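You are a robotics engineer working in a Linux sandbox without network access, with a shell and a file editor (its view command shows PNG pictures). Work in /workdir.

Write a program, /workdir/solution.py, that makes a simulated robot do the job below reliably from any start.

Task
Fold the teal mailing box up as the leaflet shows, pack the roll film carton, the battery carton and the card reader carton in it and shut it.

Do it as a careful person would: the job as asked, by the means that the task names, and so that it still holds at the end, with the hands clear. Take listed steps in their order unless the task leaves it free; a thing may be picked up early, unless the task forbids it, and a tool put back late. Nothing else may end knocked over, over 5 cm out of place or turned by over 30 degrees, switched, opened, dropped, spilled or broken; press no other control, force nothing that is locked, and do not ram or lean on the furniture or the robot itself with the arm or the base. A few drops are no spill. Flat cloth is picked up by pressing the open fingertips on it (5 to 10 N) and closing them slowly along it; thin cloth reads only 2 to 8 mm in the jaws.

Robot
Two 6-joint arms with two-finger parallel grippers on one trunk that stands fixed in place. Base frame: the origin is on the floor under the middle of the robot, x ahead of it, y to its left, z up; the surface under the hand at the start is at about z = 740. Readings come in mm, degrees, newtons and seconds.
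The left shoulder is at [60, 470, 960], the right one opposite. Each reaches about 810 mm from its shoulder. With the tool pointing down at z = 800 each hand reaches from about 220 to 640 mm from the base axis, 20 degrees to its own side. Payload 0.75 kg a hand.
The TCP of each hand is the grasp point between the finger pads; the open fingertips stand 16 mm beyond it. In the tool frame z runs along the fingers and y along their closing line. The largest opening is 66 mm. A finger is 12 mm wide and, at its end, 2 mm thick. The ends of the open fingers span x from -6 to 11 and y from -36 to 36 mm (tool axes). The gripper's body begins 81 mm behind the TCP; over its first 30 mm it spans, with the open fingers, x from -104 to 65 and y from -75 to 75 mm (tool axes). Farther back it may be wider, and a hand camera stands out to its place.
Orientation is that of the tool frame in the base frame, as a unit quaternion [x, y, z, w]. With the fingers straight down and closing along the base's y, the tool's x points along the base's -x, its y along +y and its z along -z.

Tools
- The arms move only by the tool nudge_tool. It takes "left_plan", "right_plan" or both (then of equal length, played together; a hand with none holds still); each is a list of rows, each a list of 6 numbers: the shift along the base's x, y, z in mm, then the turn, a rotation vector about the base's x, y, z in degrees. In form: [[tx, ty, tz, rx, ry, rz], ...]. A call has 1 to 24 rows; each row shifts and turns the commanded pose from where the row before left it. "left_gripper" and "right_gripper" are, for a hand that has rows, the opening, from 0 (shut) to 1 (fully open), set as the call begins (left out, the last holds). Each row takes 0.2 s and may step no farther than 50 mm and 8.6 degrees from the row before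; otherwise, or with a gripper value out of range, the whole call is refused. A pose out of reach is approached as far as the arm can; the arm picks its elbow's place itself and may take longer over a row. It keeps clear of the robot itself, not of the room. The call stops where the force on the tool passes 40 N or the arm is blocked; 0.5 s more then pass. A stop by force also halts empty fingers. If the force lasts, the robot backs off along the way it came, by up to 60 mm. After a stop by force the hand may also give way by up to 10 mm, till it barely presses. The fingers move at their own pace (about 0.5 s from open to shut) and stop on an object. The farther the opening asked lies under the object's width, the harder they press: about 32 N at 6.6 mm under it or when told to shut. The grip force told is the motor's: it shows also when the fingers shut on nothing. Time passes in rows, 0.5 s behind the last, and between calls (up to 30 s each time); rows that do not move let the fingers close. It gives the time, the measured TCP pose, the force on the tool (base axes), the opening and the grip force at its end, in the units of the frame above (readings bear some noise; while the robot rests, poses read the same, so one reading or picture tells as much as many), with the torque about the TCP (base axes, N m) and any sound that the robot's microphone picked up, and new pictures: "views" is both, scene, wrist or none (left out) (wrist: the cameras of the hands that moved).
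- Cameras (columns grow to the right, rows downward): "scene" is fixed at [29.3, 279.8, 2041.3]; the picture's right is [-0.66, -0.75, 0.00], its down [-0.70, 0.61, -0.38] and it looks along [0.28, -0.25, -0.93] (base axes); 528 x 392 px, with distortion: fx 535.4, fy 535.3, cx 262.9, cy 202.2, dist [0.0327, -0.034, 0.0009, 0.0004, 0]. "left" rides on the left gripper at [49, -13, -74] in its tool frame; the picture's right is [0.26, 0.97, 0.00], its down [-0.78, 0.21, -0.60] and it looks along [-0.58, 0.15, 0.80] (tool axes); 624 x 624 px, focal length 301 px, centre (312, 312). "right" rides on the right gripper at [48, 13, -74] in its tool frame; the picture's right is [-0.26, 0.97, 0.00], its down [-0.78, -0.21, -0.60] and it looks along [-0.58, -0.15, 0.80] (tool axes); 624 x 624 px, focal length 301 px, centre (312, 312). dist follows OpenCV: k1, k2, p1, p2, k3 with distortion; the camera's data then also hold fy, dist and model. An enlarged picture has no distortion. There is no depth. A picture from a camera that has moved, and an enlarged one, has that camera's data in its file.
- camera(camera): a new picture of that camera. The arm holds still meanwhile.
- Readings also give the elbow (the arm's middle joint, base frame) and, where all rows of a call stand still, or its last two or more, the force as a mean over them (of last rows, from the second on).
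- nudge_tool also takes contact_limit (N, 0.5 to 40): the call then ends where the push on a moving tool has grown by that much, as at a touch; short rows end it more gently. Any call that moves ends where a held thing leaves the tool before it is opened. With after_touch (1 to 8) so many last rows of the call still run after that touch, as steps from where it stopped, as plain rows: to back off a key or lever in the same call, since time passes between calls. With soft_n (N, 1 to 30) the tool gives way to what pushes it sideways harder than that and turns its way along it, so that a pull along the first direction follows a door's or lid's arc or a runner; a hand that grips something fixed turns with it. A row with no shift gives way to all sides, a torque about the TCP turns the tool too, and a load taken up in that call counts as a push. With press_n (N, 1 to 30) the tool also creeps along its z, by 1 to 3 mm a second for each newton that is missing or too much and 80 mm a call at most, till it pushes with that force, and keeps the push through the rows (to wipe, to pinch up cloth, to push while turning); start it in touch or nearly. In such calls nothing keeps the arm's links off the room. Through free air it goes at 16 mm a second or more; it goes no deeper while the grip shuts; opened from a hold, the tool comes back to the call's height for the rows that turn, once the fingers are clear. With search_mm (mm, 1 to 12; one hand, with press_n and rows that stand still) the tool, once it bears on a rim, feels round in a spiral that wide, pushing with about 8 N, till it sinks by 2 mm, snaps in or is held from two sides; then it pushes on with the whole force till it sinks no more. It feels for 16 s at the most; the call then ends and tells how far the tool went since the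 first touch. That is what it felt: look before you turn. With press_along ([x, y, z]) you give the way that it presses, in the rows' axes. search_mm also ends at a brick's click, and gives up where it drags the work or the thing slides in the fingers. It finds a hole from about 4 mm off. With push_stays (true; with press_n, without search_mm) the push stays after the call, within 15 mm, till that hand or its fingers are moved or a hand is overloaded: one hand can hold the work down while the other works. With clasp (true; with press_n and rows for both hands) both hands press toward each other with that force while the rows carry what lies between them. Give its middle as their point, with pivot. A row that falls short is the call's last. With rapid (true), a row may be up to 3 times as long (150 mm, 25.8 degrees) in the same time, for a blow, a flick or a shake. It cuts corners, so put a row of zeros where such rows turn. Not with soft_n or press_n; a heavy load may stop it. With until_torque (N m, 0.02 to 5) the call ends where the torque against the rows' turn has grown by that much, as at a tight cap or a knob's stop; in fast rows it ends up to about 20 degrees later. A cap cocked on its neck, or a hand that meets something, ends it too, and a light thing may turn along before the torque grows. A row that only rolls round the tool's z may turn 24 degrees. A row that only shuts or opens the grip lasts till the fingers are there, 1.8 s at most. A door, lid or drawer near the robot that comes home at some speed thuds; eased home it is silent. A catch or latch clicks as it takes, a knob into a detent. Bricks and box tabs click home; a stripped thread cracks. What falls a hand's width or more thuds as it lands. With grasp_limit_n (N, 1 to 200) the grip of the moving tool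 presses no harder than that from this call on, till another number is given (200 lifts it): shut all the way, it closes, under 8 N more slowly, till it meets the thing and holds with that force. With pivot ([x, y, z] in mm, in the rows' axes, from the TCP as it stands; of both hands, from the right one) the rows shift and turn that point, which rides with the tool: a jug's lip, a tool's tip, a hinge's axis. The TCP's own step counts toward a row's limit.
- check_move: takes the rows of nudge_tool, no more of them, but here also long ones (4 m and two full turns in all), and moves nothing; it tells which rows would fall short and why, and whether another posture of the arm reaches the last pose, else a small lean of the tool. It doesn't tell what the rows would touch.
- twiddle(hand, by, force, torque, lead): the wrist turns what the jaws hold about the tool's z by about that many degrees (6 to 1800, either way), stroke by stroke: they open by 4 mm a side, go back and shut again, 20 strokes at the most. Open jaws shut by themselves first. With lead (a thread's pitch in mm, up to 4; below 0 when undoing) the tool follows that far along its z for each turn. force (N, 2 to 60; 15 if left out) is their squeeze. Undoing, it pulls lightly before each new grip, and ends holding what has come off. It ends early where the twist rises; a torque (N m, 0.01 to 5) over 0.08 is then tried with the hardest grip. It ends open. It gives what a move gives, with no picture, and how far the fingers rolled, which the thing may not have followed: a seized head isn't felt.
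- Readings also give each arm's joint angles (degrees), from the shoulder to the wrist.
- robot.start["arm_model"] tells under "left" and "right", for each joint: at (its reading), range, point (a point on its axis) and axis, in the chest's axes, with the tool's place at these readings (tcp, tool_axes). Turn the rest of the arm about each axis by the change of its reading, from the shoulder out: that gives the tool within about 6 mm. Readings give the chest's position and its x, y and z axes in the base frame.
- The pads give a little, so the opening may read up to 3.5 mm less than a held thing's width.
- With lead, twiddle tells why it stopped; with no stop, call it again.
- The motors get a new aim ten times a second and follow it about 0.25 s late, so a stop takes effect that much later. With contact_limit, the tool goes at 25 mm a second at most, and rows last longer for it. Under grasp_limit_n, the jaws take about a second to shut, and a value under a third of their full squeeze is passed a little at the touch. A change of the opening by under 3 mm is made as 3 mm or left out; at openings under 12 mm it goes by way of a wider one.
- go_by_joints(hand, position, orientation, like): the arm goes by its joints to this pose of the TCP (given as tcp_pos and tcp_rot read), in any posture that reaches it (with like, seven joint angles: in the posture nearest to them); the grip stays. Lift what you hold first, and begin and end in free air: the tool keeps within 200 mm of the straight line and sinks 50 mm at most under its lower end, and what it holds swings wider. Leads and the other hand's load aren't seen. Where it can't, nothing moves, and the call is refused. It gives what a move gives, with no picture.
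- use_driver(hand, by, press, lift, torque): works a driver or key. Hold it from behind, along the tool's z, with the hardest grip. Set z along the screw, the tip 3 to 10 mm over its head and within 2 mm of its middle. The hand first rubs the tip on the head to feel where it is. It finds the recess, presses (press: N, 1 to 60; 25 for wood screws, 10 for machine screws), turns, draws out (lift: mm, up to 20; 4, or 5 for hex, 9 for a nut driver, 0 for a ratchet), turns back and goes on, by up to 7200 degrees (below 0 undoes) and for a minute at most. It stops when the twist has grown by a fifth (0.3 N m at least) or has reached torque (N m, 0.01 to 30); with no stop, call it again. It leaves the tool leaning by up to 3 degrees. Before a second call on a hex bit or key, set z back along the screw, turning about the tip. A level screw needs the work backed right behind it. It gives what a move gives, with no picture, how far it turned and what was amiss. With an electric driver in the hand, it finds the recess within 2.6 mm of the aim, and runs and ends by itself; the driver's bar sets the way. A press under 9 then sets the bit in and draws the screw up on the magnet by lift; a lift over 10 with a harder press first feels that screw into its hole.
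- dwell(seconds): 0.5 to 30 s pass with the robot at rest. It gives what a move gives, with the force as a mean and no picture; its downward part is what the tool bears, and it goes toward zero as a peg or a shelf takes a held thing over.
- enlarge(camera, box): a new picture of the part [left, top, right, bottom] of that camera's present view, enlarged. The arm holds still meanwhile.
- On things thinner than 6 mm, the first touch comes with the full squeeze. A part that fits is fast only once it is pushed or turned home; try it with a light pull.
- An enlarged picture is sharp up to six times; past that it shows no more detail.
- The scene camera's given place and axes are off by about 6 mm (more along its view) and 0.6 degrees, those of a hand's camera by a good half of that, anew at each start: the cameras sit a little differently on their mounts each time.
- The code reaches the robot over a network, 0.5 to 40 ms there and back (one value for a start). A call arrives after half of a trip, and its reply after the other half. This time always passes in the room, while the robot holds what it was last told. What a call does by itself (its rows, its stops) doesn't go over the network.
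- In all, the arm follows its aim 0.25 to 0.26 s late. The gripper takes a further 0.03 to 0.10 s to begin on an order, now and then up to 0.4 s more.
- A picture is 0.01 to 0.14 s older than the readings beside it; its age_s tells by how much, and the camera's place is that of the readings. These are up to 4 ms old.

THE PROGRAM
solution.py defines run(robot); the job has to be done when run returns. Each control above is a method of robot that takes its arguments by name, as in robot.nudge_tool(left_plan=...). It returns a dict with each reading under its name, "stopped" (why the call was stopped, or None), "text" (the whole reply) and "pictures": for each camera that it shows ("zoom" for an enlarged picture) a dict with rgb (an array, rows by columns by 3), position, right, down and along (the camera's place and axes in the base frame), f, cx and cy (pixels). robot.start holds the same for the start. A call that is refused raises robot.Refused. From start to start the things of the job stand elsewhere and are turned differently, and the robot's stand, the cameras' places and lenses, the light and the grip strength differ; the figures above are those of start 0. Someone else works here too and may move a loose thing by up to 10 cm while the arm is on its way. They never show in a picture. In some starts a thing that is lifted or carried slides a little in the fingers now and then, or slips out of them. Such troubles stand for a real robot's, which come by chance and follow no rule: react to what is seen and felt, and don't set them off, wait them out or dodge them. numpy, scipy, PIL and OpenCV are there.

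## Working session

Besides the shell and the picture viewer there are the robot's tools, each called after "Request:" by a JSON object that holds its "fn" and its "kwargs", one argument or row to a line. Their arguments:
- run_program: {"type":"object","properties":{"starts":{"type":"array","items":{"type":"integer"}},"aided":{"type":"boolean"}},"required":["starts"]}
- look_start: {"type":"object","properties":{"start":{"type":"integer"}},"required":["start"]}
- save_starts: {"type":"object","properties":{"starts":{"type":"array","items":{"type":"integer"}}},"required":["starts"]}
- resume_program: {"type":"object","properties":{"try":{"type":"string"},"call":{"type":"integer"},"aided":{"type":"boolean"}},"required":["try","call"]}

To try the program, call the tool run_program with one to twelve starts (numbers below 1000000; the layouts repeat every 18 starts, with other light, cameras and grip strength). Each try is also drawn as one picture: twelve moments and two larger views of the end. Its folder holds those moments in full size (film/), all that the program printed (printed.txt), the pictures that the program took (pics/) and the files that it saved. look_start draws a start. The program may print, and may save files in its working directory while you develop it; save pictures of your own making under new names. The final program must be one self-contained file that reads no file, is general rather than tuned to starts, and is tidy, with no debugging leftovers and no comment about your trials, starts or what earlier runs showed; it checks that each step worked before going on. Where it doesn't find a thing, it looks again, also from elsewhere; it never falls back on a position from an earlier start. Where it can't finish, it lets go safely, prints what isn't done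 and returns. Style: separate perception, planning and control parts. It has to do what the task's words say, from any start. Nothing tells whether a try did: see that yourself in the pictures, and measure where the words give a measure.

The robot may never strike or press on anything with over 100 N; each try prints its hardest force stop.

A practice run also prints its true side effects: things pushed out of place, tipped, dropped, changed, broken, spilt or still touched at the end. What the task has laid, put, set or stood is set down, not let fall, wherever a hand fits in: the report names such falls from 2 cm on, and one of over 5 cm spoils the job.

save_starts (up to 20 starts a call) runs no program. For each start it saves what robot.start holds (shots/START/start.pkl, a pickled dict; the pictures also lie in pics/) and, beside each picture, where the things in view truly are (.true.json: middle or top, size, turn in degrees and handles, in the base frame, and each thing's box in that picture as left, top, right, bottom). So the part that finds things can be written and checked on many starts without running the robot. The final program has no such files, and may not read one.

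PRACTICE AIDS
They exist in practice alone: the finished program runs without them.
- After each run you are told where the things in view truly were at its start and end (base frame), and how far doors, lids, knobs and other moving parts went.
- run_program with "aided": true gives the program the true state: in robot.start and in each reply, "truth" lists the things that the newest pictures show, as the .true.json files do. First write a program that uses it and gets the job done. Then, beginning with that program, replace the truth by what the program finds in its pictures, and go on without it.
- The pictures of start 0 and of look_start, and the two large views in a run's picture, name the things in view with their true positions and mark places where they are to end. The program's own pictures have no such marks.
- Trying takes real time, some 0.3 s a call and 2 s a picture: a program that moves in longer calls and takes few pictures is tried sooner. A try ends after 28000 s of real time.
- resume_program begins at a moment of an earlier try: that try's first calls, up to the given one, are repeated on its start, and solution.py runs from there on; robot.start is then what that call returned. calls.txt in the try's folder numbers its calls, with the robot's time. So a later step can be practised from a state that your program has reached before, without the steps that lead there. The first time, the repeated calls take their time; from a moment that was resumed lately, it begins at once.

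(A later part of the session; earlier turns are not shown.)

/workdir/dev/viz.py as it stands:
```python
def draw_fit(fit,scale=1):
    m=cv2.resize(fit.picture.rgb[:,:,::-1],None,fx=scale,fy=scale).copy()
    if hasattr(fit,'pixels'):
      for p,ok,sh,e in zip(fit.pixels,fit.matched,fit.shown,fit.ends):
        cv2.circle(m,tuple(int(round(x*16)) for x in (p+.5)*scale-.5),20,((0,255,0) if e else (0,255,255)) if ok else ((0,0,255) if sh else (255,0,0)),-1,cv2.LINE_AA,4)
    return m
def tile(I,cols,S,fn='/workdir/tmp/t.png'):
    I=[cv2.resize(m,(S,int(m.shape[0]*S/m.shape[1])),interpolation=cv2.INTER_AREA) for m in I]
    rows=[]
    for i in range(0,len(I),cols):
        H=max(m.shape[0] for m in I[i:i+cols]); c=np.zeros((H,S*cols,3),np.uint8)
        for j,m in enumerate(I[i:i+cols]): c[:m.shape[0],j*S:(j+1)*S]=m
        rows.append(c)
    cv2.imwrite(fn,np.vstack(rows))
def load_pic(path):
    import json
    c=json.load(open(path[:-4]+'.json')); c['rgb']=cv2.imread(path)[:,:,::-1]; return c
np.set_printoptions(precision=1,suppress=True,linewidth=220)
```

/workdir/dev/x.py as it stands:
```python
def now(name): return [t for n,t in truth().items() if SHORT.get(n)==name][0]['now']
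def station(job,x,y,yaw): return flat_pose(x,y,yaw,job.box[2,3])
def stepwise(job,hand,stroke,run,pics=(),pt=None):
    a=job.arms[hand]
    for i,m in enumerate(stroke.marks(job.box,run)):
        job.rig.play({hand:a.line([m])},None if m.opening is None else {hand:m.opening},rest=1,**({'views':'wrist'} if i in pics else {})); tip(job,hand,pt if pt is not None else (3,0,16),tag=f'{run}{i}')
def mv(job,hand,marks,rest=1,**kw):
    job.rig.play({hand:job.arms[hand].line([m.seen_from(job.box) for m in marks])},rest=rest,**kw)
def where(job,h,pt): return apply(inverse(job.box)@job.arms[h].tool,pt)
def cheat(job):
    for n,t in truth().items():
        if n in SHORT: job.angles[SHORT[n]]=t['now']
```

```bash
cd /workdir; wc -l dev/*.py; cat mk.sh; cat dev/m1.py
```

```text
    83 dev/a_geo.py
    70 dev/b_kin.py
    80 dev/c_model.py
   196 dev/d_see.py
    25 dev/e1.py
    32 dev/e2.py
    30 dev/e3.py
    36 dev/e4.py
    12 dev/e5.py
    90 dev/e_find.py
   194 dev/g_rig.py
   605 dev/h_plan.py
    61 dev/i_job.py
   280 dev/j_work.py
    63 dev/lib0.py
    73 dev/lib1.py
    10 dev/m1.py
    15 dev/m2.py
     9 dev/off.py
    18 dev/viz.py
    12 dev/x.py
    53 dev/z_dev.py
  2047 total
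#!/bin/bash
# usage: mk.sh main.py [checkpoint.pkl]
cd /workdir/dev; cat [a-y]_*.py viz.py z_dev.py x.py "$1" > ../solution.py
if [ -n "$2" ]; then echo "BLOB='$(base64 -w0 /workdir/runs/$2)'" >> ../solution.py; python3 -c "
import pickle;print('resume at call',pickle.load(open('/workdir/runs/$2','rb'))[0])"; fi
python3 -m py_compile ../solution.py
def main(job):
    ONLY.extend(['back','lid','flap','wingR','wingL'])
    job.withdraw(); job.tow(station(job,345,60,-20))
    job.fold_wing('wingL')
    job.tow(station(job,330,45,0))
    job.fold_flap(); job.look(flap=15,wingL=10)
    checkpoint(job,'flap')
    job.raise_lid(); job.look(back=15,lid=10,flap=10)
    checkpoint(job,'raised')
    if 'DRY' in os.environ: job.close_lid()
```

```bash
cd /workdir; cat dev/a_geo.py dev/b_kin.py dev/c_model.py
```

```text
import re
from functools import lru_cache
from itertools import groupby, product

import cv2
import numpy as np
from scipy.optimize import least_squares
from scipy.spatial import cKDTree
from scipy.spatial.transform import Rotation

HANDS = ("left", "right")
EX, EY, EZ = np.eye(3)


def vec(*values):
    return np.array(values, float)


def unit(v):
    return np.asarray(v, float) / np.linalg.norm(v)


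def turn(rotvec):
    """Rotation matrix of a rotation vector in degrees."""
    x, y, z = np.radians(rotvec)
    angle = np.sqrt(x * x + y * y + z * z)
    if angle < 1e-12:
        return np.eye(3)
    k = np.array([[0, -z, y], [z, 0, -x], [-y, x, 0]]) / angle
    return np.eye(3) + np.sin(angle) * k + (1 - np.cos(angle)) * k @ k


def rotvec(matrix):
    return np.degrees(Rotation.from_matrix(matrix[:3, :3]).as_rotvec())


def pose(position=(0, 0, 0), rotation=None):
    m = np.eye(4)
    m[:3, 3] = position
    if rotation is not None:
        m[:3, :3] = rotation
    return m


def inverse(m):
    return pose(-m[:3, :3].T @ m[:3, 3], m[:3, :3].T)


def apply(m, points):
    return np.asarray(points, float) @ m[:3, :3].T + m[:3, 3]


def turn_about(point, rotation_vector):
    r = turn(rotation_vector)
    return pose(point - r @ point, r)


def flat_pose(x, y, yaw, z=0.0):
    return pose((x, y, z), turn((0, 0, yaw)))


def yaw_of(m):
    return np.degrees(np.arctan2(m[1, 0], m[0, 0]))


def wrap(angle, period=360.0):
    return (angle + period / 2) % period - period / 2


def blend(a, b, s):
    """The pose at the fraction s of the way from a to b."""
    return pose(a[:3, 3] + s * (b[:3, 3] - a[:3, 3]),
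                turn(s * rotvec(b[:3, :3] @ a[:3, :3].T)) @ a[:3, :3])


def sind(a):
    return np.sin(np.radians(a))


def cosd(a):
    return np.cos(np.radians(a))


class Kinematics:
    """Six joints with a spherical wrist; angles in degrees."""

    UPPER = vec(59.5, 0, 300)
    FOREARM = 300.0
    HAND = 199.75
    LOW = vec(-175, -104, 2, -175, -105, -175)
    HIGH = vec(175, 70, 178, 175, 126, 175)

    def __init__(self, hand):
        self.sign = -1.0 if hand == "left" else 1.0
        self.shoulder = vec(60, -470 * self.sign, 960)

    def chain(self, q):
        """Tool pose, and a point and the direction of each joint's axis."""
        local = (self.sign * EZ, EY, EY, self.sign * EZ, EY, self.sign * EZ)
        links = (0 * EZ, self.UPPER, self.FOREARM * EZ, 0 * EZ, 0 * EZ, self.HAND * EZ)
        p, r, points, axes = self.shoulder, np.eye(3), [], []
        for angle, axis, link in zip(q, local, links):
            points.append(p)
            axes.append(r @ axis)
            r = r @ turn(axis * angle)
            p = p + r @ link
        return pose(p, r), np.array(points), np.array(axes)

    def forward(self, q):
        return self.chain(q)[0]

    def jacobian(self, q):
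        """Tool shift (mm) and turn (rad) per radian of each joint."""
        tool, points, axes = self.chain(q)
        return np.vstack([np.cross(axes, tool[:3, 3] - points).T, axes.T])

    def solve(self, tool, near):
        """Joint angles for a tool pose, nearest to `near`; None if out of reach."""
        w = tool[:3, 3] - self.HAND * tool[:3, 2] - self.shoulder
        upper, reach = np.linalg.norm(self.UPPER), np.linalg.norm(w)
        c = (reach ** 2 - upper ** 2 - self.FOREARM ** 2) / (2 * upper * self.FOREARM)
        if abs(c) > 0.995:
            return None
        bend, heading = np.arccos(c), np.arctan2(w[1], w[0])
        lean = np.arctan2(np.hypot(w[0], w[1]), w[2]) - np.arctan2(
            self.FOREARM * np.sin(bend), upper + self.FOREARM * c)
        crook = np.arctan2(self.UPPER[0], self.UPPER[2])
        arm = np.degrees([self.sign * heading, lean - crook, bend + crook])
        m = (turn(EZ * np.degrees(heading)) @ turn(EY * (arm[1] + arm[2]))).T @ tool[:3, :3]
        found = []
        for flip in (1, -1):
            wrist = np.degrees([self.sign * np.arctan2(flip * m[1, 2], flip * m[0, 2]),
                                flip * np.arccos(np.clip(m[2, 2], -1, 1)),
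                                self.sign * np.arctan2(flip * m[2, 1], -flip * m[2, 0])])
            found.append(np.r_[arm, near[3:] + wrap(wrist - near[3:])])
        return min(found, key=lambda q: np.abs(q - near).sum())

    def weight_torques(self, q):
        """The torques (N m) that the arm's own weight puts on its joints."""
        tool, points, axes = self.chain(q)
        masses = (((points[1] + points[2]) / 2, 0.8, 2), ((points[2] + points[3]) / 2, 0.55, 3),
                  (apply(tool, (-12, 0, -110)), 0.75, 6))
        torques = np.zeros(6)
        for centre, mass, joints in masses:
            moments = np.cross(centre - points[:joints], (0, 0, -9.81e-3 * mass))
            torques[:joints] += (moments * axes[:joints]).sum(1)
        return torques

    def margin(self, q):
        """Degrees left to the nearest joint limit."""
        return -1.0 if q is None else min((q - self.LOW).min(), (self.HIGH - q).min())


TABLE_Z = 740.0
CARD = 3.0


def mirrored(half):
    return half + [(-x, y) for x, y in reversed(half)]


def make_panels():
    """name: (parent, point on the crease, crease axis, outline), all in the flat blank's frame."""
    panels = {
        "base": (None, None, None, mirrored([(86.5, -71.5), (86.5, 71.5)])),
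        "front": ("base", (0, -71.5), (-1, 0), mirrored([(88.3, -125.6), (88.3, -78), (86.5, -71.5)])),
        "top": ("front", (0, -124.6), (-1, 0), mirrored([(84.5, -131.2), (84.5, -124.6)])),
        "inner": ("top", (0, -131.2), (-1, 0), mirrored(
            [(30.3, -183.3), (32.3, -186.2), (63.5, -186.2), (65.5, -183.3), (81.3, -183.3), (84.3, -131.2)])),
        "back": ("base", (0, 71.5), (1, 0), mirrored([(86.6, 71.5), (86.6, 125.6)])),
        "lid": ("back", (0, 124.9), (1, 0), mirrored([(82.8, 124.9), (82.8, 258.2)])),
        "flap": ("lid", (0, 257.8), (1, 0), mirrored([(77.3, 257.8), (65.5, 302.3)])),
    }
    ear = [(90, 68.3), (138.1, 68.3), (138.1, 108.5), (128.2, 128.4), (90, 128.4)]
    wing = [(82.2, 131.5), (91.4, 133.5), (100.3, 139.1), (109.3, 149.1), (118.2, 163), (127.2, 181),
            (127.2, 233.7), (82.2, 251.2)]
    side = [(86.5, -69.1), (139.8, -69.1), (139.8, 69.1), (86.5, 69.1)]
    for tag, s in (("L", -1), ("R", 1)):
        panels["side" + tag] = ("base", (s * 86.5, 0), (0, -s), [(s * x, y) for x, y in side][::s])
        panels["wing" + tag] = ("lid", (s * 82.2, 0), (0, -s), [(s * x, y) for x, y in wing][::s])
        for end, e in (("F", -1), ("B", 1)):
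            panels["ear" + end + tag] = ("side" + tag, (0, e * 68.3), (e, 0),
                                         [(s * x, e * y) for x, y in ear][::s * e])
    return {name: (parent, parent and vec(*point, CARD / 2), parent and vec(*axis, 0), np.array(outline, float))
            for name, (parent, point, axis, outline) in panels.items()}


PANELS = make_panels()
CREASES = [name for name in PANELS if name != "base"]
SLOTS = [np.array([(s * 29.4, -67.8), (s * 29.4, -63.2), (s * 66.2, -63.2), (s * 66.2, -67.8)][::s])
         for s in (-1, 1)]


def panel_poses(angles):
    """Where each panel's points of the flat blank have gone, in the box's frame."""
    poses = {}
    for name, (parent, point, axis, _) in PANELS.items():
        poses[name] = poses[parent] @ turn_about(point, axis * angles.get(name, 0.0)) if parent else np.eye(4)
    return poses


def inside(outline, points):
    x, y = points[..., 0, None], points[..., 1, None]
    a, b = outline, np.roll(outline, -1, 0)
    crosses = (a[:, 1] > y) != (b[:, 1] > y)
    at = a[:, 0] + (y - a[:, 1]) * (b[:, 0] - a[:, 0]) / (b[:, 1] - a[:, 1] + 1e-9)
    return (crosses & (x < at)).sum(-1) % 2 == 1


def make_edges(spacing=4.0):
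    """Points on the cut edges of each panel, with the outward normals there."""
    edges = {}
    for name, (_, _, _, outline) in PANELS.items():
        points, normals = [], []
        for loop in [outline] + (SLOTS if name == "base" else []):
            for a, b in zip(loop, np.roll(loop, -1, 0)):
                length = np.linalg.norm(b - a)
                count = int((length - 2) / spacing + 0.5)
                for s in (np.arange(count) + 0.5) / max(count, 1):
                    points.append(a + (b - a) * s)
                    normals.append(vec(b[1] - a[1], a[0] - b[0]) / length)
        points, normals = np.array(points), np.array(normals)
        cut = np.ones(len(points), bool)
        for other in PANELS:
            if other != name:
                cut &= ~inside(PANELS[other][3], points + 0.6 * normals)
        edges[name] = (points[cut], normals[cut])
    return edges


EDGES = make_edges()
```

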